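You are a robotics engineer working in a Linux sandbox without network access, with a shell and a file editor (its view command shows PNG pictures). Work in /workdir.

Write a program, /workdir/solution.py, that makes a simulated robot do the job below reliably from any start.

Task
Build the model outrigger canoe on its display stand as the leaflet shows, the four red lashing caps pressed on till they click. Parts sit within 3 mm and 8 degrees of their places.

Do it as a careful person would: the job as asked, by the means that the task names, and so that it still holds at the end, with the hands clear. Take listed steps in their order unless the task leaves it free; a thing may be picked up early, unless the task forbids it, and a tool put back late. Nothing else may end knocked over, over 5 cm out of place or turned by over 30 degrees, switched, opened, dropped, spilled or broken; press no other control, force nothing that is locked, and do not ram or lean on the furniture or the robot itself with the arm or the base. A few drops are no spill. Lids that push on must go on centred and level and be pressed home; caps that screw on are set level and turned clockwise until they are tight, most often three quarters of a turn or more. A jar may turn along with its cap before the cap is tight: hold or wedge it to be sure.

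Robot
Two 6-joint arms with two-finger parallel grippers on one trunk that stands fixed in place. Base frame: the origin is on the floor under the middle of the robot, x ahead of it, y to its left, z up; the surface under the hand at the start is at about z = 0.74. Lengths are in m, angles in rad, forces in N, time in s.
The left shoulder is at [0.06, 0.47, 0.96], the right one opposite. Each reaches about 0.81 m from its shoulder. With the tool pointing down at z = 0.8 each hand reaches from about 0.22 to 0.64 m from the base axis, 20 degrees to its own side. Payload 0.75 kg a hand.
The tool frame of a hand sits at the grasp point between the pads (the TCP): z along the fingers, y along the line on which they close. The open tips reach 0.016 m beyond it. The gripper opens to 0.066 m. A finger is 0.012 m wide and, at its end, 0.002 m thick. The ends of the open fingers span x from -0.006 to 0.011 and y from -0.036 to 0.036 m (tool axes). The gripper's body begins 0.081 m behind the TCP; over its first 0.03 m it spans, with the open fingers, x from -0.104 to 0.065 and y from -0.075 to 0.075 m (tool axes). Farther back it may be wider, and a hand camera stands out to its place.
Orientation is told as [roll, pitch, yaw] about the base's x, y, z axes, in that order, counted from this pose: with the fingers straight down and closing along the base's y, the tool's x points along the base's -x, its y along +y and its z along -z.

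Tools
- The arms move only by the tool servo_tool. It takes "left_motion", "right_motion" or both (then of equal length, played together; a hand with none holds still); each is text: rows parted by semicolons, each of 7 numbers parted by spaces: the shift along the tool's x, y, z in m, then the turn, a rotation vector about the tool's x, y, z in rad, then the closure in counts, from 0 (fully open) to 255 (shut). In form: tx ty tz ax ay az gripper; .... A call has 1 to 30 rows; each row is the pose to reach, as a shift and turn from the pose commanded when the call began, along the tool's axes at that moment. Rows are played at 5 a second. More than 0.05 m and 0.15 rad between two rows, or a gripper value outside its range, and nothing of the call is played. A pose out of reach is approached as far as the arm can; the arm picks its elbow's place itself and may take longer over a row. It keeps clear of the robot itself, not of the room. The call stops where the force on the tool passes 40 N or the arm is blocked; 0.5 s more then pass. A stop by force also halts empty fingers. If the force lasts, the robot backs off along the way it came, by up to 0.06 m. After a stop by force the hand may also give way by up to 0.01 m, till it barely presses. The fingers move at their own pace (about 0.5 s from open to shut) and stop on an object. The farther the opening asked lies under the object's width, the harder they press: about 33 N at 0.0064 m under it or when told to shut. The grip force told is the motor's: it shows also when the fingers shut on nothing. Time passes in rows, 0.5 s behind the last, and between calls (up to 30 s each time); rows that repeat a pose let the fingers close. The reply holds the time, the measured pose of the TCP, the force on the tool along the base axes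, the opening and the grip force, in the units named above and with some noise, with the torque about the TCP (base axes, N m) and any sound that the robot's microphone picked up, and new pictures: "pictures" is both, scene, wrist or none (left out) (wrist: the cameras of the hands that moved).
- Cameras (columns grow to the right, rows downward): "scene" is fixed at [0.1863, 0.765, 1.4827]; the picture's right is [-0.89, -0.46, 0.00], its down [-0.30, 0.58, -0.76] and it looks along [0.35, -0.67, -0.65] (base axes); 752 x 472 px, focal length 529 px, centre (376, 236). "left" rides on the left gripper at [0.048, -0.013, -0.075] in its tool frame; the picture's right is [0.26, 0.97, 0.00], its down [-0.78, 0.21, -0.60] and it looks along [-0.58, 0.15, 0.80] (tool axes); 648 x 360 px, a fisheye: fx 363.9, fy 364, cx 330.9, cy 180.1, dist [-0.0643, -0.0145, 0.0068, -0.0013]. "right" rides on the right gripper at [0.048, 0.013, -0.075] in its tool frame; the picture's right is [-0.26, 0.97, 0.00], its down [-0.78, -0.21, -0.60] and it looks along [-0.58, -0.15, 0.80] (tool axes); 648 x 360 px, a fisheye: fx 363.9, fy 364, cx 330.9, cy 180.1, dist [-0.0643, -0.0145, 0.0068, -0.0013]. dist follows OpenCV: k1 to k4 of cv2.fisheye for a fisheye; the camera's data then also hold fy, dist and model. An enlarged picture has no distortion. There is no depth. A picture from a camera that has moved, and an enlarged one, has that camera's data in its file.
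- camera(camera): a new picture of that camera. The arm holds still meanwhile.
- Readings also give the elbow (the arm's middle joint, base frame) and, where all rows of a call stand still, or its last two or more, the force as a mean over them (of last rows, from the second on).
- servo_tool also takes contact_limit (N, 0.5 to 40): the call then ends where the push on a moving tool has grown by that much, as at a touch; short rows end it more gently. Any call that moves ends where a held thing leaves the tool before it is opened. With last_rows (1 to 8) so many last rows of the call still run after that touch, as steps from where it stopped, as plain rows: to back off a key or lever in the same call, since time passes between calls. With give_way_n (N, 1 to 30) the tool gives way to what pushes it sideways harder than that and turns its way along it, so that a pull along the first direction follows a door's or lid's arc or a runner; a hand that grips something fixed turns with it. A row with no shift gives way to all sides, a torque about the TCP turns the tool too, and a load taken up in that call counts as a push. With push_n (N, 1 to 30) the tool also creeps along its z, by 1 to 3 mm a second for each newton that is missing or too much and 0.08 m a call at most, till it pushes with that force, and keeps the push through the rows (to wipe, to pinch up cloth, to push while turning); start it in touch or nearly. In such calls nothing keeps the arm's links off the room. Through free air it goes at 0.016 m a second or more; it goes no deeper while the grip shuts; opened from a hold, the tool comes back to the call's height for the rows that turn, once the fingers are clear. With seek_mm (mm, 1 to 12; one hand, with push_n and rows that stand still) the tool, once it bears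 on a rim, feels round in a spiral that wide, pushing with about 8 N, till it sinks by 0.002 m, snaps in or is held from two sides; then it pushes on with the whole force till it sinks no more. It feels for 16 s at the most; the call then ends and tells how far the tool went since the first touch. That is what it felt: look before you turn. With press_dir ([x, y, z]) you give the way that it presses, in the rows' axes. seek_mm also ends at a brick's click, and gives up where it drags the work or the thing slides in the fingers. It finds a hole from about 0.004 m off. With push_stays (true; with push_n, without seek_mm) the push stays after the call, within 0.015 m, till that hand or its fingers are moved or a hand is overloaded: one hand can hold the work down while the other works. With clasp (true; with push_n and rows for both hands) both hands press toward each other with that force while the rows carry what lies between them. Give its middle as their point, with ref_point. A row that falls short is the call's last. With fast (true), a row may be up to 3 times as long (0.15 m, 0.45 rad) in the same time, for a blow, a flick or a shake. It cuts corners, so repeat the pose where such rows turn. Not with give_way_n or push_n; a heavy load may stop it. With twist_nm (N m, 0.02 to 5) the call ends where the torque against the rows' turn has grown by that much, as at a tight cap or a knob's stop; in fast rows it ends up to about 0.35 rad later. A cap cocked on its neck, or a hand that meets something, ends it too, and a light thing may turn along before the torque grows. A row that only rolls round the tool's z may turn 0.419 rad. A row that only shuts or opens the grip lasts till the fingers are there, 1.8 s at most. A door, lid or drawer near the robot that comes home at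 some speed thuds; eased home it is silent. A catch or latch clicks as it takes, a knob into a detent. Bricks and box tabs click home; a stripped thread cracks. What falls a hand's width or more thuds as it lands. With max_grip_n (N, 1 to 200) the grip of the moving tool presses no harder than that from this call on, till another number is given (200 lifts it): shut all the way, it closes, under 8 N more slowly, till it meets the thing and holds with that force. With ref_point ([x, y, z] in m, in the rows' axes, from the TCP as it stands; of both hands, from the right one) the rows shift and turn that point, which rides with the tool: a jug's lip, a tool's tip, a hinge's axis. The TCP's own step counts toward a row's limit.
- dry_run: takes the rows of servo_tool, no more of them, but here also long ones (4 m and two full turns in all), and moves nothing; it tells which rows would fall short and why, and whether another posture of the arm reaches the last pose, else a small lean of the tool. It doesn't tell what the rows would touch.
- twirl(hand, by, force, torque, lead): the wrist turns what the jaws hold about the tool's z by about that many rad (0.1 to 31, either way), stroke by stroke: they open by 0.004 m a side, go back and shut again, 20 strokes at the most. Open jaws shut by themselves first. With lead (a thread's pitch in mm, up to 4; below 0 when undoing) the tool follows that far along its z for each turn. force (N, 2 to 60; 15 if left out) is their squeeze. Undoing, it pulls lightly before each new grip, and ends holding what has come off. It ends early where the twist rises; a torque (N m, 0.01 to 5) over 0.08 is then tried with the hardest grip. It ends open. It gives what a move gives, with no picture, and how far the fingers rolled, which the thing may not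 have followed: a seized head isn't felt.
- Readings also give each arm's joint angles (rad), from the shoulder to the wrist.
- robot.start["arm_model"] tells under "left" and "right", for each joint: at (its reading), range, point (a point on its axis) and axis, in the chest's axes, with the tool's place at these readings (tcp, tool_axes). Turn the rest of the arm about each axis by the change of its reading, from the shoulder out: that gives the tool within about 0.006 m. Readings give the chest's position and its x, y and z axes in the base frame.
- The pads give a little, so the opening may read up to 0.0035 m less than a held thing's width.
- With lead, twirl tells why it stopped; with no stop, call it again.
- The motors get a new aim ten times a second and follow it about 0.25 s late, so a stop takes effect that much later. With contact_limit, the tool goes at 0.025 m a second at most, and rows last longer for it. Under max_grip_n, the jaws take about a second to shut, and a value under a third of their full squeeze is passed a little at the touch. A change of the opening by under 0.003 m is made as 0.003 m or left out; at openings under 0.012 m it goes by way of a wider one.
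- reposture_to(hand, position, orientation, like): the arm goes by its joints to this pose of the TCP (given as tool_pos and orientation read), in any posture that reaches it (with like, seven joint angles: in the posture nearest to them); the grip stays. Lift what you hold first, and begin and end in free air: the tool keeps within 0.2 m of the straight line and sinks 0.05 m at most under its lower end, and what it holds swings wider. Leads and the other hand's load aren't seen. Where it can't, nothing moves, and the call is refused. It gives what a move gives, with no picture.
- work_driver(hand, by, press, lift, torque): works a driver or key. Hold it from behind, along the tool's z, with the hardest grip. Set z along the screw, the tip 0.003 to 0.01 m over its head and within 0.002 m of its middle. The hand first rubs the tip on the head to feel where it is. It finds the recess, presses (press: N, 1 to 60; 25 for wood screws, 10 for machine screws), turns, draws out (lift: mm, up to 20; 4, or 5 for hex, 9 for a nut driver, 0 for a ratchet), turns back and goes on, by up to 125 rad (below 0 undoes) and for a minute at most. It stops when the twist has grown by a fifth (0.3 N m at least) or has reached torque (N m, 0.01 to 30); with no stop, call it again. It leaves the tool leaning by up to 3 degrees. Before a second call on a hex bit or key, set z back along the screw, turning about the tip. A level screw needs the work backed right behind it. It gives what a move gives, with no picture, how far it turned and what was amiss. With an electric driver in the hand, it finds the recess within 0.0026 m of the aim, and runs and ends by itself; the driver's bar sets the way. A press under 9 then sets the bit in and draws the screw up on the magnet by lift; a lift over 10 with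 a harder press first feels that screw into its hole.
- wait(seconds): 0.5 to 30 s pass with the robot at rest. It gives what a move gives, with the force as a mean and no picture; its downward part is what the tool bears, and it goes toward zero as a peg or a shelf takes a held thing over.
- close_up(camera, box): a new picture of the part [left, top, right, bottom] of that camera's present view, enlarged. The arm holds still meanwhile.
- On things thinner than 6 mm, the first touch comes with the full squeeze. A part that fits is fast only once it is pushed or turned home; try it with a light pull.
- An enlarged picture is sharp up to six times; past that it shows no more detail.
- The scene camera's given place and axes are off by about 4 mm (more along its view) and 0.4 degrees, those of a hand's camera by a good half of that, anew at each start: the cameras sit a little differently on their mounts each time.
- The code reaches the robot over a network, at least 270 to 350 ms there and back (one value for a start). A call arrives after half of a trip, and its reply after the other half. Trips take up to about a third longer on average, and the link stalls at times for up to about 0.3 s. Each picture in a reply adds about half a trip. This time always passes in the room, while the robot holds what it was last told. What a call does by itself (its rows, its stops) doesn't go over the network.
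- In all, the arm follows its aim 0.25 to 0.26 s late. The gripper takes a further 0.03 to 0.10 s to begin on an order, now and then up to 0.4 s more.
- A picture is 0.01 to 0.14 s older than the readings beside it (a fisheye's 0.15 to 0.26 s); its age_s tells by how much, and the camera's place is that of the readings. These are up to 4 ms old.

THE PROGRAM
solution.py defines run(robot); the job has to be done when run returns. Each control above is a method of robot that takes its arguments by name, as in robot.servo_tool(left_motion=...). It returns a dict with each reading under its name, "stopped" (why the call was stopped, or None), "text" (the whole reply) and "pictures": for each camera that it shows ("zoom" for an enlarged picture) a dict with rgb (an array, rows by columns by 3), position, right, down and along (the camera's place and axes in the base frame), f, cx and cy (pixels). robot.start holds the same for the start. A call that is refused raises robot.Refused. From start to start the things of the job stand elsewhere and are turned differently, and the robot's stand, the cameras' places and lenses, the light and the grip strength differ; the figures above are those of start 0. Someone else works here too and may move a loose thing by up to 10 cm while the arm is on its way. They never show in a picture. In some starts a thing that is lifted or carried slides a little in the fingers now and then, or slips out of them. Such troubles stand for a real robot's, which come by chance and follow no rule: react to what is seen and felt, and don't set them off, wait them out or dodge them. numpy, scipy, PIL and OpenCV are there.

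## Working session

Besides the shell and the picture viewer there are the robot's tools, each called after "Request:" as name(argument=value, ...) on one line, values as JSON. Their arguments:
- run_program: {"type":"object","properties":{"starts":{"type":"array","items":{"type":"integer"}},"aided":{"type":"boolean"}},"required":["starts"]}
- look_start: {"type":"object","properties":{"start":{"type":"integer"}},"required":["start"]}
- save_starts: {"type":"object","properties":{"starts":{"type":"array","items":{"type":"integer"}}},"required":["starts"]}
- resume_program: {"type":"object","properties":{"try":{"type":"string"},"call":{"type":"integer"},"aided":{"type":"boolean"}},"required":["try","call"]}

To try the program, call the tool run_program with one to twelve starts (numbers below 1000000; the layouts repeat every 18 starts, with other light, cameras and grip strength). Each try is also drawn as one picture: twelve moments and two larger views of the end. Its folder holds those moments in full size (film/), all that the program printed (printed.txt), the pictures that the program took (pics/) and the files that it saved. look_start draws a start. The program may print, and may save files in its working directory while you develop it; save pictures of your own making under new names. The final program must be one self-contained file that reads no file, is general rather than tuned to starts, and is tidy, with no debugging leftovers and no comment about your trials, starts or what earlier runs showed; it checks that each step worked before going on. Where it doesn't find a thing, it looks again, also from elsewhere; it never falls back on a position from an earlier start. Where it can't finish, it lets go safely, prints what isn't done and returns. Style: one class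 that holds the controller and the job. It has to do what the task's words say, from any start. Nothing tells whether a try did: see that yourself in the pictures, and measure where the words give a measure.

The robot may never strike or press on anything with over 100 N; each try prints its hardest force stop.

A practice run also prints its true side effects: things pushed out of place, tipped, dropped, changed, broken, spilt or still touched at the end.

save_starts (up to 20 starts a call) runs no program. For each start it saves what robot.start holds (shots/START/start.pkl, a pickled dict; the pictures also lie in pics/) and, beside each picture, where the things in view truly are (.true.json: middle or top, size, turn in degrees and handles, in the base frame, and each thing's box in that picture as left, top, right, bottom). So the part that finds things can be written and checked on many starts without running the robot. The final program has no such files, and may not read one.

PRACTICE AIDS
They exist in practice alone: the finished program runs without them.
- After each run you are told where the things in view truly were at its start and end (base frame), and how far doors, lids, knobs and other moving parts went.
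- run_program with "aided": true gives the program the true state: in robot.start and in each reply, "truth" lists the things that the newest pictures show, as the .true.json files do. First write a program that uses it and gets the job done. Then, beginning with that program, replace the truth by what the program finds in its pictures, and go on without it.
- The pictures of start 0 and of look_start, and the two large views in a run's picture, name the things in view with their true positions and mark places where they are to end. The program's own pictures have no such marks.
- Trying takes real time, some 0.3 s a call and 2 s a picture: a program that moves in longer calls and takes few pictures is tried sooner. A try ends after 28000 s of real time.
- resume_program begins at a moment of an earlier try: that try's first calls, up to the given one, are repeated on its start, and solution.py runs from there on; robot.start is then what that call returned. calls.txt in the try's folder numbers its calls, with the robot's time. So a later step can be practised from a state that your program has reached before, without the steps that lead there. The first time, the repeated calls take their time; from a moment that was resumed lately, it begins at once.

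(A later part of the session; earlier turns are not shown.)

```bash
cd /workdir && cat src/job.py
```

```text
from fit import *

# After so many seconds nothing new is begun.
PATIENCE = 5500


class Job(Fit):
    # -------------------------------------------------------------- bringing the stand within reach

    @staticmethod
    def stand_gaps(poses, points, with_hull):
        """For each pose of the stand, the gap between the points and its board, and the hull's place on it if asked."""
        points = points[np.unique((points[:, :2] / 0.006).round(), axis=0, return_index=True)[1], :2]
        local = (points - poses[:, None, :2, 3]) @ poses[:, :2, :2]
        gaps = (np.abs(local) - TOPS["stand"][:2]).max(2)
        if with_hull:
            gaps = np.minimum(gaps, (np.abs(local - [0, 0.055]) - [0.205, 0.022]).max(2))
        return gaps.min(1, initial=1)

    def work_cost(self, poses, points):
        """How badly the stand would suit the work: it should lie across, near the front, between the arms and with room around it.

        Till the float is on it, the reach to that one's cradles counts most.
        """
        (x, y), first = poses[:, :2, 3].T, self.steps[1]
        cost = (np.maximum(x - self.front, 4 * (self.front - x)) / 0.06 + (y / 0.09) ** 2 + np.arcsin(np.abs(poses[:, 0, 0]).clip(0, 1)) / 0.3
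                + np.clip(1 - self.stand_gaps(poses, points, True) / 0.035, 0, 1.3))
        if first.done:
            return cost
        tools = poses[:, None] @ first.T @ KINDS["float"].tools.reshape(-1, 4, 4)
        reach = np.min([self.awkwardness(hand, tools, 0.02, first.depth + 0.02).min(1) for hand in HANDS], 0)
        return 0.5 * cost + np.minimum(1.5 * reach, 6)

    def best_drag(self, hands, without=(), elbow=0):
        """The best way for one of the hands to drag the stand, were these things gone, with its elbow bent by at least so much."""
        stand = self.the("stand")
        W, grasps, solid = self.pose(stand), KINDS["stand"].grasps, self.cloud([stand, *without])
        riders = np.concatenate([solid, *[apply(self.pose(thing), thing.form.skin) for thing in self.things if thing.parent is stand]])
        turns = (np.pi / 2 - heading(W)) % np.pi - np.array([0, np.pi])
        moves = itertools.product(np.linspace(0, self.front - W[0, 3], 13), (0, 0.02, -0.02, 0.05, -0.05, 0.08, -0.08, 0.12, -0.12, -0.16),
                                  [turn * share for turn in turns if abs(turn) < 1.9 for share in (1, 0.7, 0.35)] + [0])
        paths = np.array([[frame(rotation(Z * turn * share) @ W[:3, :3], W[:3, 3] + np.array([x, y, 0]) * share) for share in np.linspace(0, 1, 9)]
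                          for x, y, turn in moves])
        points = solid[norm(solid[:, :2] - W[:2, 3] + [0.1, 0], axis=1) < 0.45]
        gaps = np.array([self.stand_gaps(paths[:, i], points, self.the("hull").parent is stand) for i in range(9)]).T
        costs = self.work_cost(paths[:, -1], points) + np.maximum(0, 0.5 - gaps[:, 2:].min(1) / 0.04)
        starts = {hand: self.stances("stand", W, hand, riders, 0.01)[0] for hand in hands}
        for i in np.argsort(costs):
            if (gaps[i] >= np.minimum(gaps[i, 0] - MM + 0.002 * np.arange(9), 0.007)).all():
                tools, options = paths[i, [0, 2, 5, 8], None] @ KINDS["stand"].tools[:, 0], []
                for hand in hands:
                    usable = np.nonzero(np.isfinite(starts[hand]) & (self.solve(hand, tools)[..., 2] > elbow).all(0))[0]
                    options += zip(starts[hand][usable] + self.awkwardness(hand, tools[1:, usable], WIDEST, 0.01).max(0), itertools.repeat(hand), usable)
                for cost, hand, j in sorted(options)[:3]:
                    if np.isfinite(cost + sum(self.tightness(hand, T, grasps[j].width, solid) for T in tools[1:, j])):
                        return Record(cost=costs[i], path=paths[i], hand=hand, grasp=grasps[j], effort=cost)
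        return Record(cost=np.inf, path=W[None], effort=0)

    def drag(self, path, hand, grasp):
        stand = self.the("stand")
        riders = [thing for thing in self.things if thing.parent is stand]
        self.make_room(hand, path[::4] @ grasp.T)
        self.doubt(thing.step for thing in riders)
        for thing in riders:
            self.loosen(thing, [2, 0.5, 2], 0.015, self.pose(thing))
        self.pick(stand, hand, grasp)
        self.play(hand, [self.solve(hand, shifted(W, Z * (self.pose(stand)[2, 3] - W[2, 3])) @ inverse(stand.T)) for W in path[1:]], 0.06, learn=False)
        pivot, self.drags = frame(p=apply(self.tool(hand), PAD)), self.drags + 1
        self.release(hand, None)
        self.lay(stand, 3, 0.08, pivot)
        self.peer(hand, apply(self.pose(stand), np.array([[0.06, 0, 0.04], [-0.06, 0, 0.04]])), (0.26, 0.36), across=[0.5 * X, 0.5 * Y])
        if not self.look(self.arms[hand].camera, [stand, *riders[:2]])[0] > FAIR:
            self.lose(stand, "the stand is not where it was dragged")

    def clear_way(self, without=()):
        """Parks the small parts that keep the stand from a good place, as far as there is room for them."""
        stuck, board = [], self.the("stand").form.skin[::4]
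        for _ in range(6):
            loose = [thing for thing in self.loose() if thing.kind not in BOATS and not any(thing is other for other in stuck)
                     and self.pose(thing)[2, 3] < TABLE + 0.015 and self.ground(self.pose(thing)[:3, 3]) == TABLE]
            best = self.best_drag(HANDS, [*without, *loose])
            if not best.cost + 0.7 < self.best_drag(HANDS, without).cost:
                return
            clouds = [apply(self.pose(thing), thing.form.skin) for thing in loose]
            gaps = [min(self.stand_gaps(best.path, points, False).min(), self.stand_gaps(best.path[-1:], points, True)[0] - 0.012) for points in clouds]
            blocks = [thing for i in np.argsort(gaps) for thing in [loose[i]] if gaps[i] < 0.008 and np.isfinite(self.access(thing)[0])]
            if not blocks:
                return
            keep_out = np.concatenate([*[apply(W, board * 1.1) for W in best.path], apply(best.path[-1], board * [1.55, 1.2, 1])])
            if len(self.free_spots(blocks[0], self.cloud(blocks[:1]), keep_out)[0]) < 10:
                stuck.append(blocks[0])
            else:
                self.park(blocks[0], keep_out)

    def empty_hands(self, but=None):
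        for hand, arm in self.arms.items():
            if arm.load and arm.load is not but:
                self.set_aside(hand)

    def make_lane(self, without=()):
        """Clears the stand's way as well as can be done, and leaves the hands empty."""
        def attempt():
            self.empty_hands()
            self.clear_way(without)

        self.try_to(attempt, tries=3)
        self.recover()
        self.empty_hands()

    def bring_stand(self, good_enough=lambda: False):
        """Drags the stand toward the robot, as far as there is room or till it is good enough; each further drag has to promise more."""
        stand = self.the("stand")
        for _ in range(5):
            self.recheck()
            if good_enough():
                return
            worth = self.work_cost(self.pose(stand)[None], self.cloud([stand]))[0] - 0.45 - 0.25 * max(0, self.drags - 4)
            for elbow in (STRETCHED + 0.02, STRETCHED - 0.03, 0):
                best = self.best_drag(self.free_hands(), elbow=elbow)
                self.note("drag %.2f -> %.2f at %.2f" % (worth, best.cost, elbow))
                if best.cost < worth:
                    break
            else:
                return
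            self.drag(best.path, best.hand, best.grasp)

    def hold_up(self, step):
        """Takes the float or the hull out of the stand's way, with the hand that is not needed for dragging."""
        stand, thing, finish = self.the("stand"), step.thing, {}
        for hand in HANDS:
            best = self.best_drag([OTHER[hand]], [thing])
            here, stand.T = stand.T, best.path[-1]
            finish[hand] = np.minimum(self.finishing(step, thing)[hand], 3 + self.leverage(step)) + 2 * min(best.cost, 20) + 0.3 * best.effort
            stand.T = here
        self.retire(self.fetch(thing, finish, 0))

    def make_way(self, step):
        """Brings the cradles for the float or the hull within easy reach."""
        def cost():
            return min(costs.min() for costs in self.finishing(step, step.thing).values())

        if step.kind == "float":
            self.bring_stand(lambda: cost() < 1.5)
            if cost() > 2.2 and step.thing.parent is None:
                self.hold_up(step)
                self.bring_stand(lambda: cost() < 1)
        else:
            if step.thing.parent is None:
                self.make_lane([step.thing])
                self.hold_up(step)
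            self.bring_stand()

    def bring_canoe(self):
        """Drags the stand on with the hull and the float on it, if it does not yet suit the work."""
        stand = self.the("stand")
        if self.work_cost(self.pose(stand)[None], self.cloud([stand]))[0] > 0.5:
            self.make_lane()
            self.bring_stand()

    # -------------------------------------------------------------- the job

    def choose(self, step):
        """Takes the loose part of the step's kind that is easiest to get at."""
        loose = [thing for thing in self.things if thing.kind == step.kind and thing.step is None]
        if not any(thing.found for thing in loose):
            self.find_again(loose[0])
        step.thing = min((thing for thing in loose if thing.found), key=lambda thing: self.access(thing)[0])
        step.thing.step = step

    def install(self, step):
        self.recheck()
        if step.thing is None:
            self.choose(step)
        thing, stand = step.thing, self.the("stand")
        if thing.parent is stand:
            self.reconsider(step)
        elif self.carries(step):
            raise RuntimeError("the %s has come off with other parts on it" % step.kind)
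        if thing.parent is not stand or not self.in_place(step):
            self.empty_hands(thing)
            if not self.carries(step):
                self.place(step)
            elif step.kind in BOATS:
                self.reseat(step)
                self.reconsider(step)
        if step.kind == "tiki":
            self.face(thing, 6)
        if not self.in_place(step):
            raise Setback("the %s does not sit right" % step.kind)
        step.done = True

    def place(self, step):
        """Takes a step's part from wherever it is to its place."""
        thing, stand = step.thing, self.the("stand")
        if not thing.found:
            self.find_again(thing)
        if step.kind in BOATS and thing.parent is not stand:
            self.make_way(step)
        if step.kind == "tiki" and thing.parent is None:
            self.face(thing, 3)
        hand = self.fetch(thing, self.finishing(step, thing))
        self.fit(step, hand)
        self.release(hand, stand)
        if not self.shows(step, hand):
            self.reconsider(step)

    def recheck(self):
        """Looks again at the parts that may have been knocked out of their places, and puts them right."""
        for step in self.steps:
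            if step.suspect:
                step.suspect = step.done = False
                self.note("recheck", step.kind)
                self.try_to(self.install, step, tries=6)

    def recover(self):
        """After a setback: finds out what the hands still hold, and looks for what has been lost."""
        for hand, arm in self.arms.items():
            thing = arm.load
            if thing and self.opening(hand) < max(arm.held_at - 0.012, min(0.6 * MM, arm.held_at / 2)):
                arm.load = None
                self.forget(thing, fallen=True)
                self.slide(hand, shifted(self.tool(hand), Z * 0.03))
            elif thing is self.the("stand"):
                self.release(hand, None)
                self.forget(thing)
        for thing in self.things:
            if not thing.found and (thing.seen_at is not None or thing.kind == "stand" and thing.step):
                self.find_again(thing)

    def persist(self, action, *arguments, tries=7):
        """Does something, recovering from its setbacks."""
        for attempt in range(tries):
            if self.reading["t"] > PATIENCE:
                raise RuntimeError("the job takes too long")
            try:
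                if attempt:
                    self.recover()
                return action(*arguments)
            except (Setback, ValueError, LookupError) as setback:
                self.note("SETBACK", repr(setback))
                print("At %.0f s: %s" % (self.reading["t"], setback))
                last = setback
        raise Setback(last)

    def try_to(self, action, *arguments, tries):
        """The same for something that the rest of the job does not depend on."""
        with contextlib.suppress(Setback):
            self.persist(action, *arguments, tries=tries)

    def review(self):
        """Looks the canoe over from several sides, and reopens the steps whose parts are not as they should be."""
        self.doubt(self.steps[1:3])
        self.recheck()
        stand, rays, doubted = self.the("stand"), [], [step for step in self.steps[1:] if step.done and step.kind not in BOATS]
        for hand in 3 * HANDS:
            if not doubted:
                break
            self.retire(OTHER[hand])
            points = np.array([self.middle(step.thing) for step in doubted])
            size = norm(points - points.mean(0), axis=1).max()
            if self.peer(hand, points, (0.18 + 0.6 * size, 0.28 + 0.6 * size), across=rays):
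                camera = self.arms[hand].camera
                rays.append(0.7 * unit(points.mean(0) - self.pose(camera)[:3, 3]))
                self.loosen(stand, [1, 1, 0.1], [0.001, 0.001, 0.004])
                self.look(camera, [stand, self.the("hull"), self.the("float")])
                for step in [step for step in doubted if unit(apply(inverse(self.pose(camera)), self.middle(step.thing))) @ unit([0, -0.15, 1]) > 0.8]:
                    self.loosen(step.thing, 0.5, 0.012 if len(step.points) == 1 else 0.004, self.pose(step.thing))
                    score = self.look(camera, [step.thing, step.hosts[0].thing])[0]
                    self.note("review", step.kind, round(score, 2), self.rel(step))
                    if score > FAIR and self.in_place(step):
                        doubted = [other for other in doubted if other is not step]
        for step in doubted:
            step.done = False

    def build(self):
        self.persist(self.survey)
        stand, first = self.the("stand"), self.steps[0]
        stand.step, first.thing, first.done = first, stand, True
        self.snap("step0")
        self.carry_on()

    def press_caps(self):
        caps = [step for step in self.steps if step.kind == "cap" and step.done]
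        for host in self.steps[2], self.steps[1]:
            pair = [cap for cap in caps if cap.hosts[0] is host]
            clicks = min(len(caps), self.clicks + sum(not cap.clicked for cap in pair))
            if len(pair) == 2 and clicks > self.clicks:
                self.try_to(self.press, pair, clicks, tries=6)

    def carry_on(self):
        stand = self.the("stand")
        for _ in range(3):
            for step in self.steps:
                if not step.done and all(host.thing and host.thing.parent is stand or host.done for host in step.hosts):
                    self.note("-----", [other is step for other in self.steps].index(True), step.kind)
                    self.try_to(self.install, step, tries=3 if step.thing and step.thing.parent is stand else 8 + 4 * (step.kind in BOATS))
                    if step.kind == "hull" and step.done:
                        self.try_to(self.bring_canoe, tries=3)
                    if step.kind == "cap":
                        self.press_caps()
                    self.snap("step%d" % [other is step for other in self.steps].index(True))
            self.press_caps()
            self.try_to(self.review, tries=3)
            if all(step.done for step in self.steps) and self.clicks >= 4:
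                return

    def let_down(self, hand):
        """Lowers what a hand holds till it bears on something, and lets go of it there."""
        with contextlib.suppress(Setback):
            self.slide(hand, self.grounded(hand, self.tool(hand)), learn=False, contact_limit=8)
        self.release(hand, None)

    def finish(self):
        """Puts down what the hands still hold, takes them clear and tells what is left to do."""
        for hand, arm in self.arms.items():
            for action in (self.set_aside, self.set_aside, self.let_down, self.retire, self.retire):
                if arm.load or action == self.retire:
                    with contextlib.suppress(Setback):
                        action(hand)
        undone = [step.kind for step in self.steps if not step.done] + ["click of a cap"] * max(0, 4 - self.clicks)
        print("Not done: " + ", ".join(undone) if undone else "The canoe is built.")


def run(robot):
    job = Job(robot)
    try:
        job.build()
    except (Setback, RuntimeError) as reason:
        print(reason)
    finally:
        job.finish()
```

```bash
cd /workdir && cat src/core.py
```

```text
from kit import *

# The shares of an outline that a picture has to bear out.
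POOR, FAIR, GOOD = 0.38, 0.5, 0.62
# Near its force limit the robot may drop both arms' aims between two calls.
OVERLOAD = 34
WORK_AREA = np.array([[0.21, -0.66], [0.76, 0.66]])
# The series of the tangent, which makes the fisheye's formula fit a pinhole camera.
PINHOLE = (1 / 3, 2 / 15, 17 / 315, 62 / 2835)
CELLS = np.array([(x, y, TABLE + 0.008) for x in np.arange(0.27, 0.73, 0.025) for y in np.arange(-0.575, 0.58, 0.025)])


class Setback(Exception):
    """A step did not go as planned."""


class Core:
    def __init__(self, robot):
        self.robot, self.reading = robot, robot.start
        self.covariance, self.things, self.arms, self.nodes = np.zeros((0, 0)), [], {}, []
        self.random, self.steps, self.clicks, self.drags = np.random.default_rng(0), leaflet(), 0, 0
        for hand in HANDS:
            arm = self.arms[hand] = Record(
                hand=hand, base=self.node(None, frame(p=SHOULDER[hand]), spread([5, 5, 2], 0.006)),
                offset=np.zeros(6), offset_at=self.reserve(np.diag([0.02, 0.012, 0.015, 0.05, 0.04, 0.03]) ** 2),
                wobble=np.zeros(6), wobble_at=self.reserve(np.diag(WOBBLE) ** 2),
                aim=None, closure=0, lag=LAG.copy(), seen_from=self.joints(hand), load=None, grasp=None, held_at=0)
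            mount = inverse(self.read_tool(hand)) @ camera_frame(robot.start["pictures"][hand])
            arm.camera = self.camera(hand, arm, mount, spread([1.8, 1.8, 2.8], 0.004))
        self.scene = self.camera("scene", None, camera_frame(robot.start["pictures"]["scene"]), spread([4, 4, 6], 0.007))
        for name in KIT:
            self.add(name)
        self.searched, self.area, self.leaflet = np.zeros(len(CELLS)), WORK_AREA.copy(), np.zeros((0, 3))

    def call(self, control, **arguments):
        """Works one of the robot's controls, and counts the caps that are heard to click on or pop off meanwhile."""
        try:
            reply = getattr(self.robot, control)(**arguments)
        except self.robot.Refused as refusal:
            raise Setback("%s was refused: %s" % (control, refusal))
        sounds = str(reply.get("heard"))
        self.clicks += sounds.count("snap") - sounds.count("pop")
        return reply

    # -------------------------------------------------------------- where things are
    # One Kalman filter holds the errors of the arms and cameras and the pose of every thing.

    def reserve(self, covariance):
        first = len(self.covariance)
        self.covariance = np.pad(self.covariance, (0, 6))
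        self.covariance[first:, first:] = covariance
        return slice(first, first + 6)

    def node(self, parent, T, covariance, **fields):
        self.nodes.append(Record(parent=parent, T=T, at=self.reserve(covariance), **fields))
        return self.nodes[-1]

    def camera(self, name, parent, T, covariance):
        picture = self.robot.start["pictures"][name]
        return self.node(parent, T, covariance, name=name, colours=[], table=None, size=np.array(np.shape(picture["rgb"])[1::-1]),
                         focal=np.array([picture["f"], picture.get("fy") or picture["f"]]), centre=np.array([picture["cx"], picture["cy"]]),
                         dist=picture["dist"] if picture.get("model") == "fisheye" else PINHOLE)

    def add(self, name):
        self.things.append(self.node(None, np.eye(4), np.zeros((6, 6)), kind=name, form=KINDS[name].form,
                                     found=False, fallen=False, propped=False, blocked=False, lingers=False, glimpse=None, seen_at=None, sought=0, step=None))
        return self.things[-1]

    def the(self, name):
        return next(thing for thing in self.things if thing.kind == name)

    def read_tool(self, hand):
        R = Rotation.from_euler("xyz", self.reading[hand + "_orientation"]).as_matrix() @ DOWN
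        return frame(R, self.reading[hand + "_tool_pos"])

    def joints(self, hand):
        return joints_for(hand, self.read_tool(hand))

    def frames(self, hand, q):
        """Where the joints and the tool truly are when the joints read q."""
        arm = self.arms[hand]
        return arm.base.T @ frame(p=-SHOULDER[hand]) @ links(hand, q + arm.offset + arm.wobble)

    def solve(self, hand, T):
        """What the joints read when the tool truly is at T."""
        arm = self.arms[hand]
        return joints_for(hand, shifted(inverse(arm.base.T) @ T, SHOULDER[hand])) - arm.offset - arm.wobble

    def tool(self, hand):
        return self.frames(hand, self.joints(hand))[-1]

    def opening(self, hand):
        return self.reading[hand + "_grip_width"]

    def pose(self, node):
        """The pose in the base frame of an arm's tool, a camera or a thing."""
        if node is None:
            return np.eye(4)
        return self.tool(node.hand) if hasattr(node, "hand") else self.pose(node.parent) @ node.T

    def middle(self, thing):
        return apply(self.pose(thing), thing.form.centre)

    def sensitivity(self, node):
        """The node's twist, in its own frame, per change of the filter's state."""
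        J = np.zeros((6, len(self.covariance)))
        if hasattr(node, "hand"):
            J[:, node.offset_at] = J[:, node.wobble_at] = jacobian(node.hand, self.joints(node.hand) + node.offset)
            J[:, node.base.at] = adjoint(inverse(self.pose(node)) @ node.base.T)
        elif node is not None:
            J = adjoint(inverse(node.T)) @ self.sensitivity(node.parent)
            if node.at:
                J[:, node.at] += np.eye(6)
        return J

    def nudge(self, change):
        for arm in self.arms.values():
            arm.offset, arm.wobble = arm.offset + change[arm.offset_at], arm.wobble + change[arm.wobble_at]
        for node in self.nodes:
            node.T = node.T @ twist(change[node.at])

    def remember(self):
        keys = "T", "parent", "found", "offset", "wobble"
        return [(node, {key: vars(node)[key] for key in keys if key in vars(node)}) for node in (*self.nodes, *self.arms.values())], self.covariance.copy()

    def restore(self, memory):
        for node, values in memory[0]:
            vars(node).update(values)
        self.covariance = memory[1].copy()

    def loosen(self, thing, shift, turn, about=None):
        """Adds doubt about a thing's pose: in mm and rad along the base axes, or the axes of the frame about."""
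        A = adjoint(inverse(self.pose(thing)) @ (frame(p=self.middle(thing)) if about is None else about))
        self.covariance[thing.at, thing.at] += A @ spread(shift, turn) @ A.T

    def put(self, thing, parent, T):
        """Sets a thing's pose on its parent, forgetting what was known of it."""
        thing.parent, thing.T, thing.found = parent, T, True
        self.covariance[thing.at] = self.covariance[:, thing.at] = 0

    def attach(self, thing, parent):
        """Lets a thing ride on another parent from now on."""
        T = inverse(self.pose(parent)) @ self.pose(thing)
        F = np.eye(len(self.covariance))
        F[thing.at] = self.sensitivity(thing) - adjoint(inverse(T)) @ self.sensitivity(parent)
        thing.parent, thing.T, self.covariance = parent, T, F @ self.covariance @ F.T

    def assume(self, thing, W, shift, turn, host=None, about=None):
        """Takes it that a thing is at W, within these mm and rad along the base axes, or the axes of the frame about."""
        T, about = self.pose(thing), frame(p=self.middle(thing)) if about is None else about
        back = inverse(about)
        J = adjoint(back @ T) @ self.sensitivity(thing) - adjoint(back @ self.pose(host)) @ self.sensitivity(host)
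        miss, K = untwist(back @ W @ inverse(T) @ about), self.covariance @ J.T
        weights = np.linalg.inv(J @ K + spread(shift, turn))
        self.nudge(K @ weights @ miss)
        self.covariance = self.covariance - K @ weights @ K.T

    def age(self, arm):
        """The part of the joints' errors that depends on the posture changes as the arm moves."""
        q = self.joints(arm.hand)
        keep, arm.seen_from = math.exp(-0.01 - norm(q - arm.seen_from) / 1.5), q
        arm.wobble = arm.wobble * keep
        self.covariance[arm.wobble_at] *= keep
        self.covariance[:, arm.wobble_at] *= keep
        self.covariance[arm.wobble_at, arm.wobble_at] += np.diag(WOBBLE) ** 2 * (1 - keep**2)

    # -------------------------------------------------------------- seeing

    @staticmethod
    def pixels(camera, points):
        """Where a camera's plain picture shows these points of its own frame."""
        off = np.minimum(np.arccos(unit(points)[:, 2]), 1.1)
        return unit(points[:, :2]) * (off * np.polyval([*camera.dist[::-1], 1], off**2))[:, None] * camera.focal + camera.centre

    def photograph(self, camera, points, margin=0.008):
        """An enlarged picture around these points."""
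        for arm in self.arms.values():
            self.age(arm)
        local = apply(inverse(self.pose(camera)), np.atleast_2d(points))
        pixels = self.pixels(camera, local)
        middle = np.clip((pixels.min(0) + pixels.max(0)) / 2, 12, camera.size - 12)
        half = np.clip(np.abs(pixels - middle).max() + margin * camera.focal.max() / norm(local, axis=1).min(), 36, 250)
        middle[0] = np.clip(middle[0], half, camera.size[0] - half)
        halves = np.minimum(half, np.minimum(middle, camera.size - middle))
        reply = self.call("close_up", camera=camera.name, box=[int(round(x)) for x in (*(middle - halves), *(middle + halves))])
        view = make_view(reply["pictures"]["zoom"])
        view.camera, view.table = camera, camera.table
        return view

    def fingers(self, arm):
        """The two fingers, as things that ride on the arm."""
        return [Record(kind=None, form=form, parent=arm, T=frame(p=Y * side * self.opening(arm.hand) / 2), at=None) for side, form in FINGERS.items()]

    def bodies(self, eye):
        """All that can stand in the way of a camera: the thing, its shape, its pose and a margin."""
        found = [(thing, thing.form, self.pose(thing), 0.0) for thing in self.things if thing.found and getattr(thing.parent, "found", True)]
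        for hand, arm in self.arms.items():
            frames = self.frames(hand, self.joints(hand))
            found += [("finger", finger.form, frames[-1] @ finger.T, 0.8 * MM) for finger in self.fingers(arm)]
            if eye is not arm.camera:
                found += [("arm", BODY[hand], frames[-1], 0.0), *[("arm", form, frames[i], 0.0) for i, form in LIMBS.items()]]
        return found

    def covers(self, view):
        """The bodies in the view, with their poses in the camera's frame."""
        back = inverse(self.pose(view.camera))
        corner = math.atan(norm(np.maximum(np.abs(view.centre), np.abs(view.size - view.centre))) / view.f)
        found = [(thing, form, back @ T, grow) for thing, form, T, grow in self.bodies(view.camera)]
        return [item for item, p in zip(found, [apply(T, form.centre) for _, form, T, _ in found])
                if norm(p) < item[1].radius or math.acos(p[2] / norm(p)) < corner + math.asin(item[1].radius / norm(p))]

    def expose(self, view, ignored=()):
        """Readies a view for a search: its free pixels are those that no known body but the ignored ones fills."""
        view.back = inverse(self.pose(view.camera))
        view.free = open_pixels(view, [(form, T, grow) for thing, form, T, grow in self.covers(view) if not any(thing is t for t in ignored)])
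        return view

    def outlines(self, view, things, count=300):
        back, covers = inverse(self.pose(view.camera)), self.covers(view)
        lines = []
        for thing in things:
            T = back @ self.pose(thing)
            way = unit(apply(T, thing.form.centre))
            near = [(form, W, grow) for _, form, W, grow in covers if not (form is thing.form and np.allclose(W, T))
                    and norm(np.cross(apply(W, form.centre), way)) < form.radius + 1.5 * thing.form.radius]
            lines.append(outline(view, thing.form, T, near, count))
            lines[-1].T = T
        return lines

    def seen_sensitivity(self, view, things, lines):
        camera = self.sensitivity(view.camera)
        return np.vstack([adjoint(line.T) @ self.sensitivity(thing) - camera for thing, line in zip(things, lines)])

    def align(self, view, things):
        """Lays the things' outlines on the view's edges and updates the filter.

        Gives the share of each thing's outline that is matched, or NaN for one that is out of sight.
        """
        total, size = np.zeros(len(self.covariance)), 6 * len(things)
        blocks = [slice(i, i + 6) for i in range(0, size, 6)]
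        for share in (1, 0.08):
            lines = self.outlines(view, things, 150)
            if sum(len(line.points) for line in lines) < 15:
                return np.full(len(things), np.nan)
            J = self.seen_sensitivity(view, things, lines)
            S = J @ self.covariance @ J.T
            motion = np.concatenate([pixel_motion(view, line.points) @ np.eye(size)[block] for line, block in zip(lines, blocks)])
            change = hunt(view, *[np.concatenate([vars(line)[key] for line in lines]) for key in ("pixels", "normals")], motion, S * share)
            if not change.any():
                break
            step = self.covariance @ J.T @ np.linalg.solve(S + 1e-12 * np.eye(size), change)
            self.nudge(step)
            total += step
        for reach, width in ((9, 4), (5, 2.2), (4, 1.4)):
            lines = self.outlines(view, things)
            J = self.seen_sensitivity(view, things, lines)
            S, change, found = J @ self.covariance @ J.T, np.zeros(size), []
            for thing, line, block in zip(things, lines, blocks):
                A = adjoint(line.T @ frame(p=thing.form.centre))
                doubt = 0.12 if thing.kind else 0.3
                S[block, block] += A @ spread(doubt, doubt * MM / thing.form.levers) @ A.T
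                if len(line.points) > 9:
                    depth = np.r_[line.points.mean(0), 0, 0, 0] * doubt * MM / min(thing.form.radius, 1.5 * girth(view, line))
                    S[block, block] += np.outer(depth, depth)
                    rows = np.einsum("ni,nij->nj", line.normals, pixel_motion(view, line.points))
                    found.append((block, rows, emphasis(line.normals), crossings(view, line.pixels, line.normals, reach), 0.25 * MM * view.f / line.points[:, 2]))
            for _ in range(3):
                information, pull, scores = np.zeros((size, size)), np.zeros(size), np.full(len(things), np.nan)
                for block, rows, shares, (offsets, strengths), blur in found:
                    offset, trust = nearest_crossing(offsets, strengths, rows @ change[block], np.hypot(width, 0.7 * blur)[:, None])
                    weighted = rows.T * trust / (4 + 4 * blur**2)
                    information[block, block], pull[block] = weighted @ rows, weighted @ offset
                    scores[block.start // 6] = trust @ shares
                gain = np.linalg.inv(np.eye(size) + information @ S)
                weights = gain @ (pull + information @ J @ total)
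                change = S @ weights - J @ total
            step = self.covariance @ J.T @ weights - total
            self.nudge(step)
            total += step
        K = self.covariance @ J.T
        self.covariance = self.covariance - K @ gain @ information @ K.T
        self.covariance = (self.covariance + self.covariance.T) / 2
        return scores

    def match(self, view, things):
        """Aligns the things, leaving out those that the view does not bear out; if that is all, the arm may be farther off than thought."""
        memory, scores, kept, arm = self.remember(), np.full(len(things), np.nan), np.arange(len(things)), view.camera.parent
        while len(kept):
            scores[kept] = self.align(view, [things[i] for i in kept])
            if not (scores[kept] < POOR).any():
                break
            self.restore(memory)
            kept = kept[scores[kept] >= POOR]
        if arm and (scores < FAIR).any() and not (scores > FAIR).any():
            first = self.remember()
            self.restore(memory)
            self.covariance[arm.wobble_at, arm.wobble_at] += np.diag(3 * WOBBLE) ** 2
            again = self.align(view, things)
            if (again > GOOD).any() and not (again < POOR).any():
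                return again
            self.restore(first)
        return scores

    # -------------------------------------------------------------- keeping clear

    def rides_on(self, thing, carrier):
        return thing is carrier or getattr(thing, "parent", None) is not None and self.rides_on(thing.parent, carrier)

    def cloud(self, without=()):
        """Points on the leaflet and on all the things that are neither held nor among or upon those in without."""
        return np.concatenate([self.leaflet] + [
            apply(self.pose(thing), thing.form.skin) for thing in self.things
            if thing.found and not any(self.rides_on(thing, carrier) for carrier in (*without, *self.arms.values()))])

    def arm_cloud(self, hand, q, opening, load=None):
        """Points on an arm and on its load (a shape and its pose in the hand)."""
        frames = self.frames(hand, q)
        return np.concatenate([apply(frames[-1], gripper_points(hand, opening)), apply(frames[2], LIMBS[2].skin[::12]),
                               *([apply(frames[-1] @ load[1], load[0].skin)] if load else [])])

    def load(self, hand):
        held = self.arms[hand].load
        return held and (held.form, held.T)

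    def slots(self, name):
        """The poses that a part may have in its rack."""
        rack, apart, height, lean = SLOTS[name]
        return [self.pose(self.the(rack)) @ placed(x, 0, height) @ turn @ frame(rotation(Y * lean))
                for x in (-apart, apart) for turn in KINDS[rack].turns[:2 // len(KINDS[name].turns)] if self.the(rack).found]

    def unknown(self):
        """Where missing things may stand: where they last were, in their racks, or anywhere as long as the rack is missing too."""
        clouds = []
        for thing in self.things:
            if not thing.found and thing.lingers:
                clouds.append(apply(self.pose(thing), thing.form.skin))
            if not thing.found and not thing.fallen and not thing.step and thing.kind in SLOTS:
                clouds += [apply(W, thing.form.skin) for W in self.slots(thing.kind)] or [CELLS + Z * thing.form.corners[:, 2].max()] * (not self.steps[0].done)
        return clouds

    def obstacles(self, hand):
        other = OTHER[hand]
        return np.concatenate([self.cloud(), *self.unknown(), self.arm_cloud(other, self.joints(other), self.opening(other), self.load(other))])

    def clearance(self, hand, q, points, opening, load=None, furniture=True):
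        """The gap between the arm with its load and the points or the furniture."""
        frames = self.frames(hand, q)
        tool = frames[-1]
        local = (points - tool[:3, 3]) @ tool[:3, :3]
        gap = gripper_gap(hand, local, opening)
        if furniture:
            gap = min(gap, tip_height(tool, opening) + 6 * MM - TABLE, headroom(tool, BODY[hand].corners) - 4 * MM)
        elbow, way = frames[2][:3, 3], frames[2][:3, 2]
        high = points[points[:, 2] > min(frames[4][2, 3], elbow[2]) - 0.08] - elbow
        if len(high):
            gap = min(gap, norm(high - np.clip(high @ way, 0, FOREARM)[:, None] * way, axis=1).min() - 0.038)
        if load:
            form, T = load
            local = apply(inverse(T), local)
            local = local[((local > form.corners.min(0) - 0.03) & (local < form.corners.max(0) + 0.03)).all(1)]
            if len(local):
                gap = min(gap, (form.hull[:, :3] @ local.T + form.hull[:, 3:]).max(0).min())
            if furniture:
                gap = min(gap, headroom(tool @ T, form.corners))
        return gap

    def route(self, hand, goal, opening, brushing):
        """Joint waypoints from where the arm is to the goal, clear of everything or at worst brushing past."""
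        start, points, load = self.joints(hand), self.obstacles(hand), self.load(hand)
        ends = [(q, self.clearance(hand, q, points, opening, load)) for q in (start, goal)]
        sweep, known = load[0].radius if load else 0, {}

        def length(a, b):
            return norm((a - b) * [0.6, 0.6, 0.45, 0.25 + sweep, 0.25 + sweep, 0.12 + sweep])

        def free(a, b, margin):
            key = a.tobytes(), b.tobytes(), margin
            if key not in known:
                path = [a, *legs(a, b)]
                samples = np.concatenate([np.linspace(p, q, int(length(p, q) / 0.015) + 2) for p, q in zip(path, path[1:])])
                known[key] = all(
                    self.clearance(hand, q, points, opening, load) > min(margin, *[gap - 1.5 * MM + 0.1 * length(q, end) for end, gap in ends])
                    for q in self.random.permutation(samples))
            return known[key]

        def exits(q):
            T = self.frames(hand, q)[-1]
            inward = unit((SHOULDER[hand] - T[:3, 3]) * [1, 1, 0])
            ways = [Z * 0.04, -T[:3, 2] * 0.06, Z * 0.1, -T[:3, 2] * 0.13, Z * 0.1 + inward * 0.04, Z * 0.2 + inward * 0.1]
            return [q] + [p for p in (self.solve(hand, shifted(T, way)) for way in ways) if leeway(p) > min(0, leeway(q)) - 0.03]

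        scatter = self.random.normal(size=(40, 6)) * [0.3, 0.35, 0.3, 0.2, 0.3, 0.3] * np.linspace(0.4, 1.4, 40)[:, None]
        middles = [[]] + [[q] for q in (start + goal) / 2 + scatter - [0, 0.3, 0, 0, 0, 0] if leeway(q) > 0]
        paths = [[start, a, *middle, b, goal] for a, b, middle in itertools.product(exits(start), exits(goal), middles)]
        paths.sort(key=lambda path: sum(map(length, path, path[1:])) + 0.1 * len(path))
        for margin in (20 * MM, 8 * MM, 3 * MM, -2 * MM)[:3 + brushing]:
            for path in paths:
                if all(free(a, b, margin) for a, b in zip([path[0], path[-2], *path[1:-2]], [path[1], path[-1], *path[2:-1]])):
                    return [b for a, b in zip(path, path[1:]) if b is not a]
        self.note("ROUTE", start, goal, [gap for _, gap in ends], len(exits(start)), len(exits(goal)))
        raise Setback("no free way for the %s hand" % hand)

    # -------------------------------------------------------------- moving

    def lag(self, arm, q, way):
        """How far the joints stay off their aims after turning this way; a joint that is to rest gets the middle."""
        lag = arm.lag * self.lag_scale(q)
        return lag.mean(0) + (lag[1] - lag[0]) / 2 * np.clip(way / 1.2e-3, -1, 1)

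    @staticmethod
    def lag_scale(q):
        scale = np.ones((2, 6))
        scale[0, 1] = max(0.3, (UPPER_ARM[0] * math.cos(q[1]) + UPPER_ARM[2] * math.sin(q[1]) + FOREARM * math.sin(q[1] + q[2])) / 0.5)
        return scale

    def aim(self, hand):
        """The pose that the arm has last been told; at the start and after a stop it is told anew to stay where it is."""
        arm, q = self.arms[hand], self.joints(hand)
        if arm.aim is None:
            arm.aim, aim = self.read_tool(hand), tool_at(hand, q - self.lag(arm, q, 0 * q))
            with contextlib.suppress(Setback):
                self.reading = self.call("reposture_to", hand=hand, position=aim[:3, 3].tolist(), like=self.reading[hand + "_joint angles"],
                                         orientation=Rotation.from_matrix(aim[:3, :3] @ DOWN).as_euler("xyz").tolist())
                arm.aim = self.read_tool(hand) if self.reading["stopped"] else aim
        return arm.aim

    def send(self, hand, aims, **options):
        """Plays these aims for the tool, one a row; a stop is a setback."""
        arm, rows = self.arms[hand], []
        for aim in aims:
            last = rows[-1] if rows else self.aim(hand)
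            count = int(max(norm(aim[:3, 3] - last[:3, 3]) / 0.048, angle(aim, last) / 0.145)) + 1
            rows += [between(last, aim, i / count) for i in range(1, count + 1)]
        for first in range(0, len(rows), 30):
            back, part = inverse(arm.aim), rows[first:first + 30]
            text = "; ".join(" ".join("%.6f" % x for x in untwist(back @ row)) + " %d" % arm.closure for row in part)
            self.reading = self.call("servo_tool", **{hand + "_motion": text}, **options)
            arm.aim = part[-1]
            if self.reading["stopped"] or any("out of reach" in key for key in self.reading):
                arm.aim = self.arms[OTHER[hand]].aim = None
                raise Setback("the %s hand was stopped: %s" % (hand, self.reading["stopped"] or "out of reach"))
        if norm(self.reading[hand + "_contact_force"]) > OVERLOAD:
            arm.aim = self.arms[OTHER[hand]].aim = None

    def play(self, hand, path, speed=0.2, learn=True, **options):
        """Runs the arm through joint waypoints, aiming ahead of each joint by its lag."""
        arm, start, aims = self.arms[hand], self.joints(hand), []
        path = [q for a, b in zip([start, *path], path) for q in legs(a, b)]
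        for a, b in zip([start, *path], path):
            way, stretched = b - a, min(a[2], b[2]) < STRETCHED
            count = int(norm(way * [0.6, 0.5, 0.4, 0.2, 0.2, 0.2]) / (0.2 * speed)) + 1
            way[1:3] += stretched * 0.9e-3 * np.sign(way[1] + way[2])
            aims += [q - self.lag(arm, q, way) for q in np.linspace(a, b, count + 1)[0 if stretched or count > 1 and not aims else 1:]]
        aims = np.clip(aims, JOINT_RANGE[0] - 0.06, JOINT_RANGE[1] + 0.025)
        self.send(hand, [tool_at(hand, q) for q in aims], **options)
        if learn and norm((self.tool(hand) - self.frames(hand, path[-1])[-1])[:3, 3]) > 0.014:
            self.note("ASTRAY", hand, (self.tool(hand) - self.frames(hand, path[-1])[-1])[:3, 3])
            arm.aim = None
        elif learn and len(path) == 1:
            way = path[-1] - start
            self.learn(arm, aims[-1], way * ((np.abs(way) > 5e-3) & (np.abs(way) < 0.15)), 0.15)

    def learn(self, arm, aim, way, gain):
        """Updates the lag of the joints that have just turned toward their aims."""
        q = self.joints(arm.hand)
        behind = (q - aim) / self.lag_scale(q)
        for joint in np.nonzero(way)[0]:
            at = int(way[joint] > 0), joint
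            arm.lag[at] += gain * np.clip(behind[at] - arm.lag[at], -0.009, 0.009)
        arm.lag = np.clip(arm.lag, LAG - np.ptp(LAG, axis=0) / 2 - 0.004, LAG + np.ptp(LAG, axis=0) / 2 + 0.004)

    def inch(self, hand, way, gain=0.3):
        """Turns some joints a little, and leaves all aims where friction holds the joints best."""
        arm, q = self.arms[hand], self.joints(hand)
        aim = q + way - self.lag(arm, q, np.sign(way))
        self.send(hand, [tool_at(hand, p) for p in (aim, aim, q + way - self.lag(arm, q, 0 * way))])
        self.learn(arm, aim, way, gain)

    def slide(self, hand, T, speed=0.06, **options):
        """Moves the tool to T on a straight line."""
        start = self.tool(hand)
        count = int(max(norm(T[:3, 3] - start[:3, 3]) / 0.035, angle(T, start) / 0.2)) + 1
        self.play(hand, [self.solve(hand, between(start, T, i / count)) for i in range(1, count + 1)], speed, **options)

    def grip(self, hand, opening, **options):
        arm = self.arms[hand]
        arm.closure = int(np.interp(opening, *CLOSURES))
        self.send(hand, [self.aim(hand)] * 2, **options)
```

```bash
cd /workdir && grep -n "left the tool" -B4 -A3 runs/057_start95/log.txt | cut -c1-220 | head -150; grep -n "def release" -A50 src/hands.py
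```

```text
115-[202 438s] drag 12.09 -> 0.00 at 0.94
116-[204 443s]   sighted stand [0.702]
117-[206 446s]   sighted stand [0.666 0.794 0.77 ]
118-[210 452s] grip stand left 56.9 56.4
119:   !! 211 servo_tool {'stopped in row 11 (left hand)': 'the held thing left the tool; the commanded pose is now the measured one', 'stopped': 'stopped in row 11 (left hand): the held thing left the tool; the commande
120:[211 455s] SETBACK Setback('the left hand was stopped: stopped in row 11 (left hand): the held thing left the tool; the commanded pose is now the measured one')
121-[213 458s] examine [558. 125. 748.] ['stand']
122-[214 458s]   try stand [0.605 0.864 0.953]
123-[215 458s] confirm scene stand [np.float64(0.74), np.float64(0.7)] [607. 114. 758.]
--
127-[220 468s] drag 10.27 -> 0.00 at 0.94
128-[222 475s]   sighted stand [0.696]
129-[224 478s]   sighted stand [0.7   0.794 0.769]
130-[226 482s] grip stand left 56.9 56.4
131:   !! 227 servo_tool {'stopped in row 15 (left hand)': 'the held thing left the tool; the commanded pose is now the measured one', 'stopped': 'stopped in row 15 (left hand): the held thing left the tool; the commande
132:[227 486s] SETBACK Setback('the left hand was stopped: stopped in row 15 (left hand): the held thing left the tool; the commanded pose is now the measured one')
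133-[229 489s] examine [542.  78. 748.] ['stand']
134-[230 489s]   try stand [0.568 0.838 0.953]
135-[231 489s] confirm scene stand [np.float64(0.74), np.float64(0.71)] [589.  71. 758.]
--
139-[236 498s] drag 8.63 -> 0.06 at 0.94
140-[238 505s]   sighted stand [0.692]
141-[240 508s]   sighted stand [0.696 0.799 0.773]
142-[245 514s] grip stand left 56.9 56.4
143:   !! 246 servo_tool {'stopped in row 18 (left hand)': 'the held thing left the tool; the commanded pose is now the measured one', 'stopped': 'stopped in row 18 (left hand): the held thing left the tool; the commande
144:[246 520s] SETBACK Setback('the left hand was stopped: stopped in row 18 (left hand): the held thing left the tool; the commanded pose is now the measured one')
145-[248 522s] examine [523.  53. 748.] ['stand']
146-[249 522s]   try stand [0.604 0.861 0.953]
147-[250 522s] confirm scene stand [np.float64(0.76), np.float64(0.7)] [565.  46. 758.]
--
151-[255 531s] drag 8.26 -> 0.28 at 0.94
152-[257 538s]   sighted stand [0.716]
153-[259 541s]   sighted stand [0.686 0.804 0.771]
154-[261 545s] grip stand left 56.9 56.4
155:   !! 262 servo_tool {'stopped in row 18 (left hand)': 'the held thing left the tool; the commanded pose is now the measured one', 'stopped': 'stopped in row 18 (left hand): the held thing left the tool; the commande
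156:[262 550s] SETBACK Setback('the left hand was stopped: stopped in row 18 (left hand): the held thing left the tool; the commanded pose is now the measured one')
157-[264 552s] examine [498.  53. 748.] ['stand']
158-[265 552s]   try stand [0.618 0.845 0.938]
159-[266 552s] confirm scene stand [np.float64(0.76), np.float64(0.72)] [545.  28. 758.]
--
163-[271 563s] drag 7.19 -> 0.49 at 0.94
164-[273 569s]   sighted stand [0.7]
165-[275 572s]   sighted stand [0.707 0.796 0.768]
166-[280 578s] grip stand left 56.9 56.4
167:   !! 281 servo_tool {'stopped in row 19 (left hand)': 'the held thing left the tool; the commanded pose is now the measured one', 'stopped': 'stopped in row 19 (left hand): the held thing left the tool; the commande
168:[281 584s] SETBACK Setback('the left hand was stopped: stopped in row 19 (left hand): the held thing left the tool; the commanded pose is now the measured one')
169-[283 586s] examine [492.  47. 748.] ['stand']
170-[284 586s]   try stand [0.746 0.747 0.984]
171-[285 586s] confirm scene stand [np.float64(0.76), np.float64(0.73)] [525.  18. 758.]
--
175-[290 595s] drag 6.26 -> 0.19 at 0.94
176-[292 604s]   sighted stand [0.735]
177-[294 606s]   sighted stand [0.732 0.794 0.777]
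178-[296 610s] grip stand left 56.9 56.4
179:   !! 297 servo_tool {'stopped in row 22 (left hand)': 'the held thing left the tool; the commanded pose is now the measured one', 'stopped': 'stopped in row 22 (left hand): the held thing left the tool; the commande
180:[297 615s] SETBACK Setback('the left hand was stopped: stopped in row 22 (left hand): the held thing left the tool; the commanded pose is now the measured one')
181-[299 618s] examine [473.  22. 748.] ['stand']
182-[300 618s]   try stand [0.542 0.837 0.859]
183-[301 618s] confirm scene stand [np.float64(0.75), np.float64(0.71)] [474.  30. 758.]
--
187-[306 626s] drag 6.16 -> 0.01 at 0.94
188-[308 633s]   sighted stand [0.716]
189-[310 636s]   sighted stand [0.737 0.792 0.774]
190-[312 639s] grip stand left 56.9 56.4
191:   !! 313 servo_tool {'stopped in row 25 (left hand)': 'the held thing left the tool; the commanded pose is now the measured one', 'stopped': 'stopped in row 25 (left hand): the held thing left the tool; the commande
192:[313 645s] SETBACK Setback('the left hand was stopped: stopped in row 25 (left hand): the held thing left the tool; the commanded pose is now the measured one')
193:   !! 315 servo_tool {'stopped in row 4 (left hand)': 'the held thing left the tool; the commanded pose is now the measured one', 'stopped': 'stopped in row 4 (left hand): the held thing left the tool; the commanded 
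194:[315 649s] SETBACK Setback('the left hand was stopped: stopped in row 4 (left hand): the held thing left the tool; the commanded pose is now the measured one')
195-[315 649s] examine [423.  22. 748.] ['stand']
196-[319 653s]   try stand [0.67  0.824 0.812]
197-[320 653s] confirm left stand [np.float64(0.72), np.float64(0.7)] [425.   9. 757.]
--
200-[323 659s] drag 3.98 -> 0.01 at 0.94
201-[325 666s]   sighted stand [0.718]
202-[327 669s]   sighted stand [0.753 0.792 0.767]
203-[330 674s] grip stand left 56.9 56.4
204:   !! 331 servo_tool {'stopped in row 23 (left hand)': 'the held thing left the tool; the commanded pose is now the measured one', 'stopped': 'stopped in row 23 (left hand): the held thing left the tool; the commande
205:[331 680s] SETBACK Setback('the left hand was stopped: stopped in row 23 (left hand): the held thing left the tool; the commanded pose is now the measured one')
206:   !! 333 servo_tool {'stopped in row 4 (left hand)': 'the held thing left the tool; the commanded pose is now the measured one', 'stopped': 'stopped in row 4 (left hand): the held thing left the tool; the commanded 
207:[333 683s] SETBACK Setback('the left hand was stopped: stopped in row 4 (left hand): the held thing left the tool; the commanded pose is now the measured one')
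208-[333 683s] examine [395.  13. 748.] ['stand']
209-[337 688s]   try stand [0.724 0.924 0.812]
210-[338 688s] confirm left stand [np.float64(0.74), np.float64(0.71)] [357.  31. 757.]
422:    def release(self, hand, parent):
423-        self.attach(self.arms[hand].load, parent)
424-        self.open_and_leave(hand)
425-
426-    def carry(self, hand, W):
427-        """Takes the held part to the pose W."""
428-        T = W @ inverse(self.arms[hand].load.T)
429-        self.make_room(hand, [T, shifted(T, Z * 0.04), shifted(T, Z * -0.03)], self.load(hand))
430-        self.travel(hand, T)
431-
432-    def grounded(self, hand, T):
433-        """The tool's pose T, moved up or down till the held part or the fingertips just reach the table."""
434-        arm = self.arms[hand]
435-        lowest = (T @ arm.load.T)[..., 2, :] @ np.c_[arm.load.form.corners, np.ones(len(arm.load.form.corners))].T
436-        return shifted(T, (TABLE - np.minimum(lowest.min(-1), tip_height(T, spread_for(arm.grasp.width)) - 1.5 * MM))[..., None] * Z)
437-
438-    def put_down(self, hand, W):
439-        thing = self.arms[hand].load
440-        self.carry(hand, shifted(W, Z * 0.025))
441-        self.loosen_grip(hand)
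442-        self.sighted(self.arms[hand].camera, thing)
443-        T = self.grounded(hand, np.array([W @ inverse(thing.T), self.tool(hand)]))
444-        fits = np.isfinite(self.awkwardness(hand, T, self.arms[hand].grasp.width)) & [angle(*T) < 0.25, True]
445-        if not fits.any():
446-            raise Setback("the %s has turned in the fingers" % thing.kind)
447-        for height in (0.006, -0.001):
448-            self.slide(hand, shifted(T[fits.argmax()], Z * height), 0.04, learn=height > 0)
449-        self.release(hand, None)
450-        self.lay(thing, 2, 0.05)
451-        thing.fallen = True
452-        self.sighted(self.arms[hand].camera, thing)
453-
454-    def loosen_grip(self, hand):
455-        """Allows for the held part's having crept in the fingers."""
456-        arm = self.arms[hand]
457-        self.loosen(arm.load, [1, 0.3, 1], [0.01, 0.035, 0.01 + 0.015 * arm.grasp.spins], self.pads(hand))
458-        self.centre(hand)
459-
460-    def centre(self, hand):
461-        """Takes it that the held part lies midway between the fingers, and a round shaft along them."""
462-        arm, pads = self.arms[hand], self.pads(hand)
463-        thing, spec, (i, j) = arm.load, KINDS[arm.load.kind], self.nearest_grasp(arm.load)
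464-        aside, tilt = apply(thing.T @ spec.turns[j], spec.grasps[i].point)[1], thing.T[1, 2] * arm.grasp.spins
465-        if arm.grasp.spins:
466-            self.loosen(thing, [0, 0.3, 0], [0.01, 0, 0], pads)
467-        midway = pads @ frame(rotation(X * tilt), -aside * Y) @ inverse(pads) @ self.pose(thing)
468-        self.assume(thing, midway, [999, 0.4, 999], [0.005 if arm.grasp.spins else 99, 99, 99], arm, pads)
469-
470-    def set_aside(self, hand, keep_out=np.zeros((0, 3))):
471-        """Puts the held part down on a free spot of the table; if the hand can't lean as far as that takes, the part is left to tip over."""
472-        thing, points, width = self.arms[hand].load, self.cloud(), self.arms[hand].grasp.width
```

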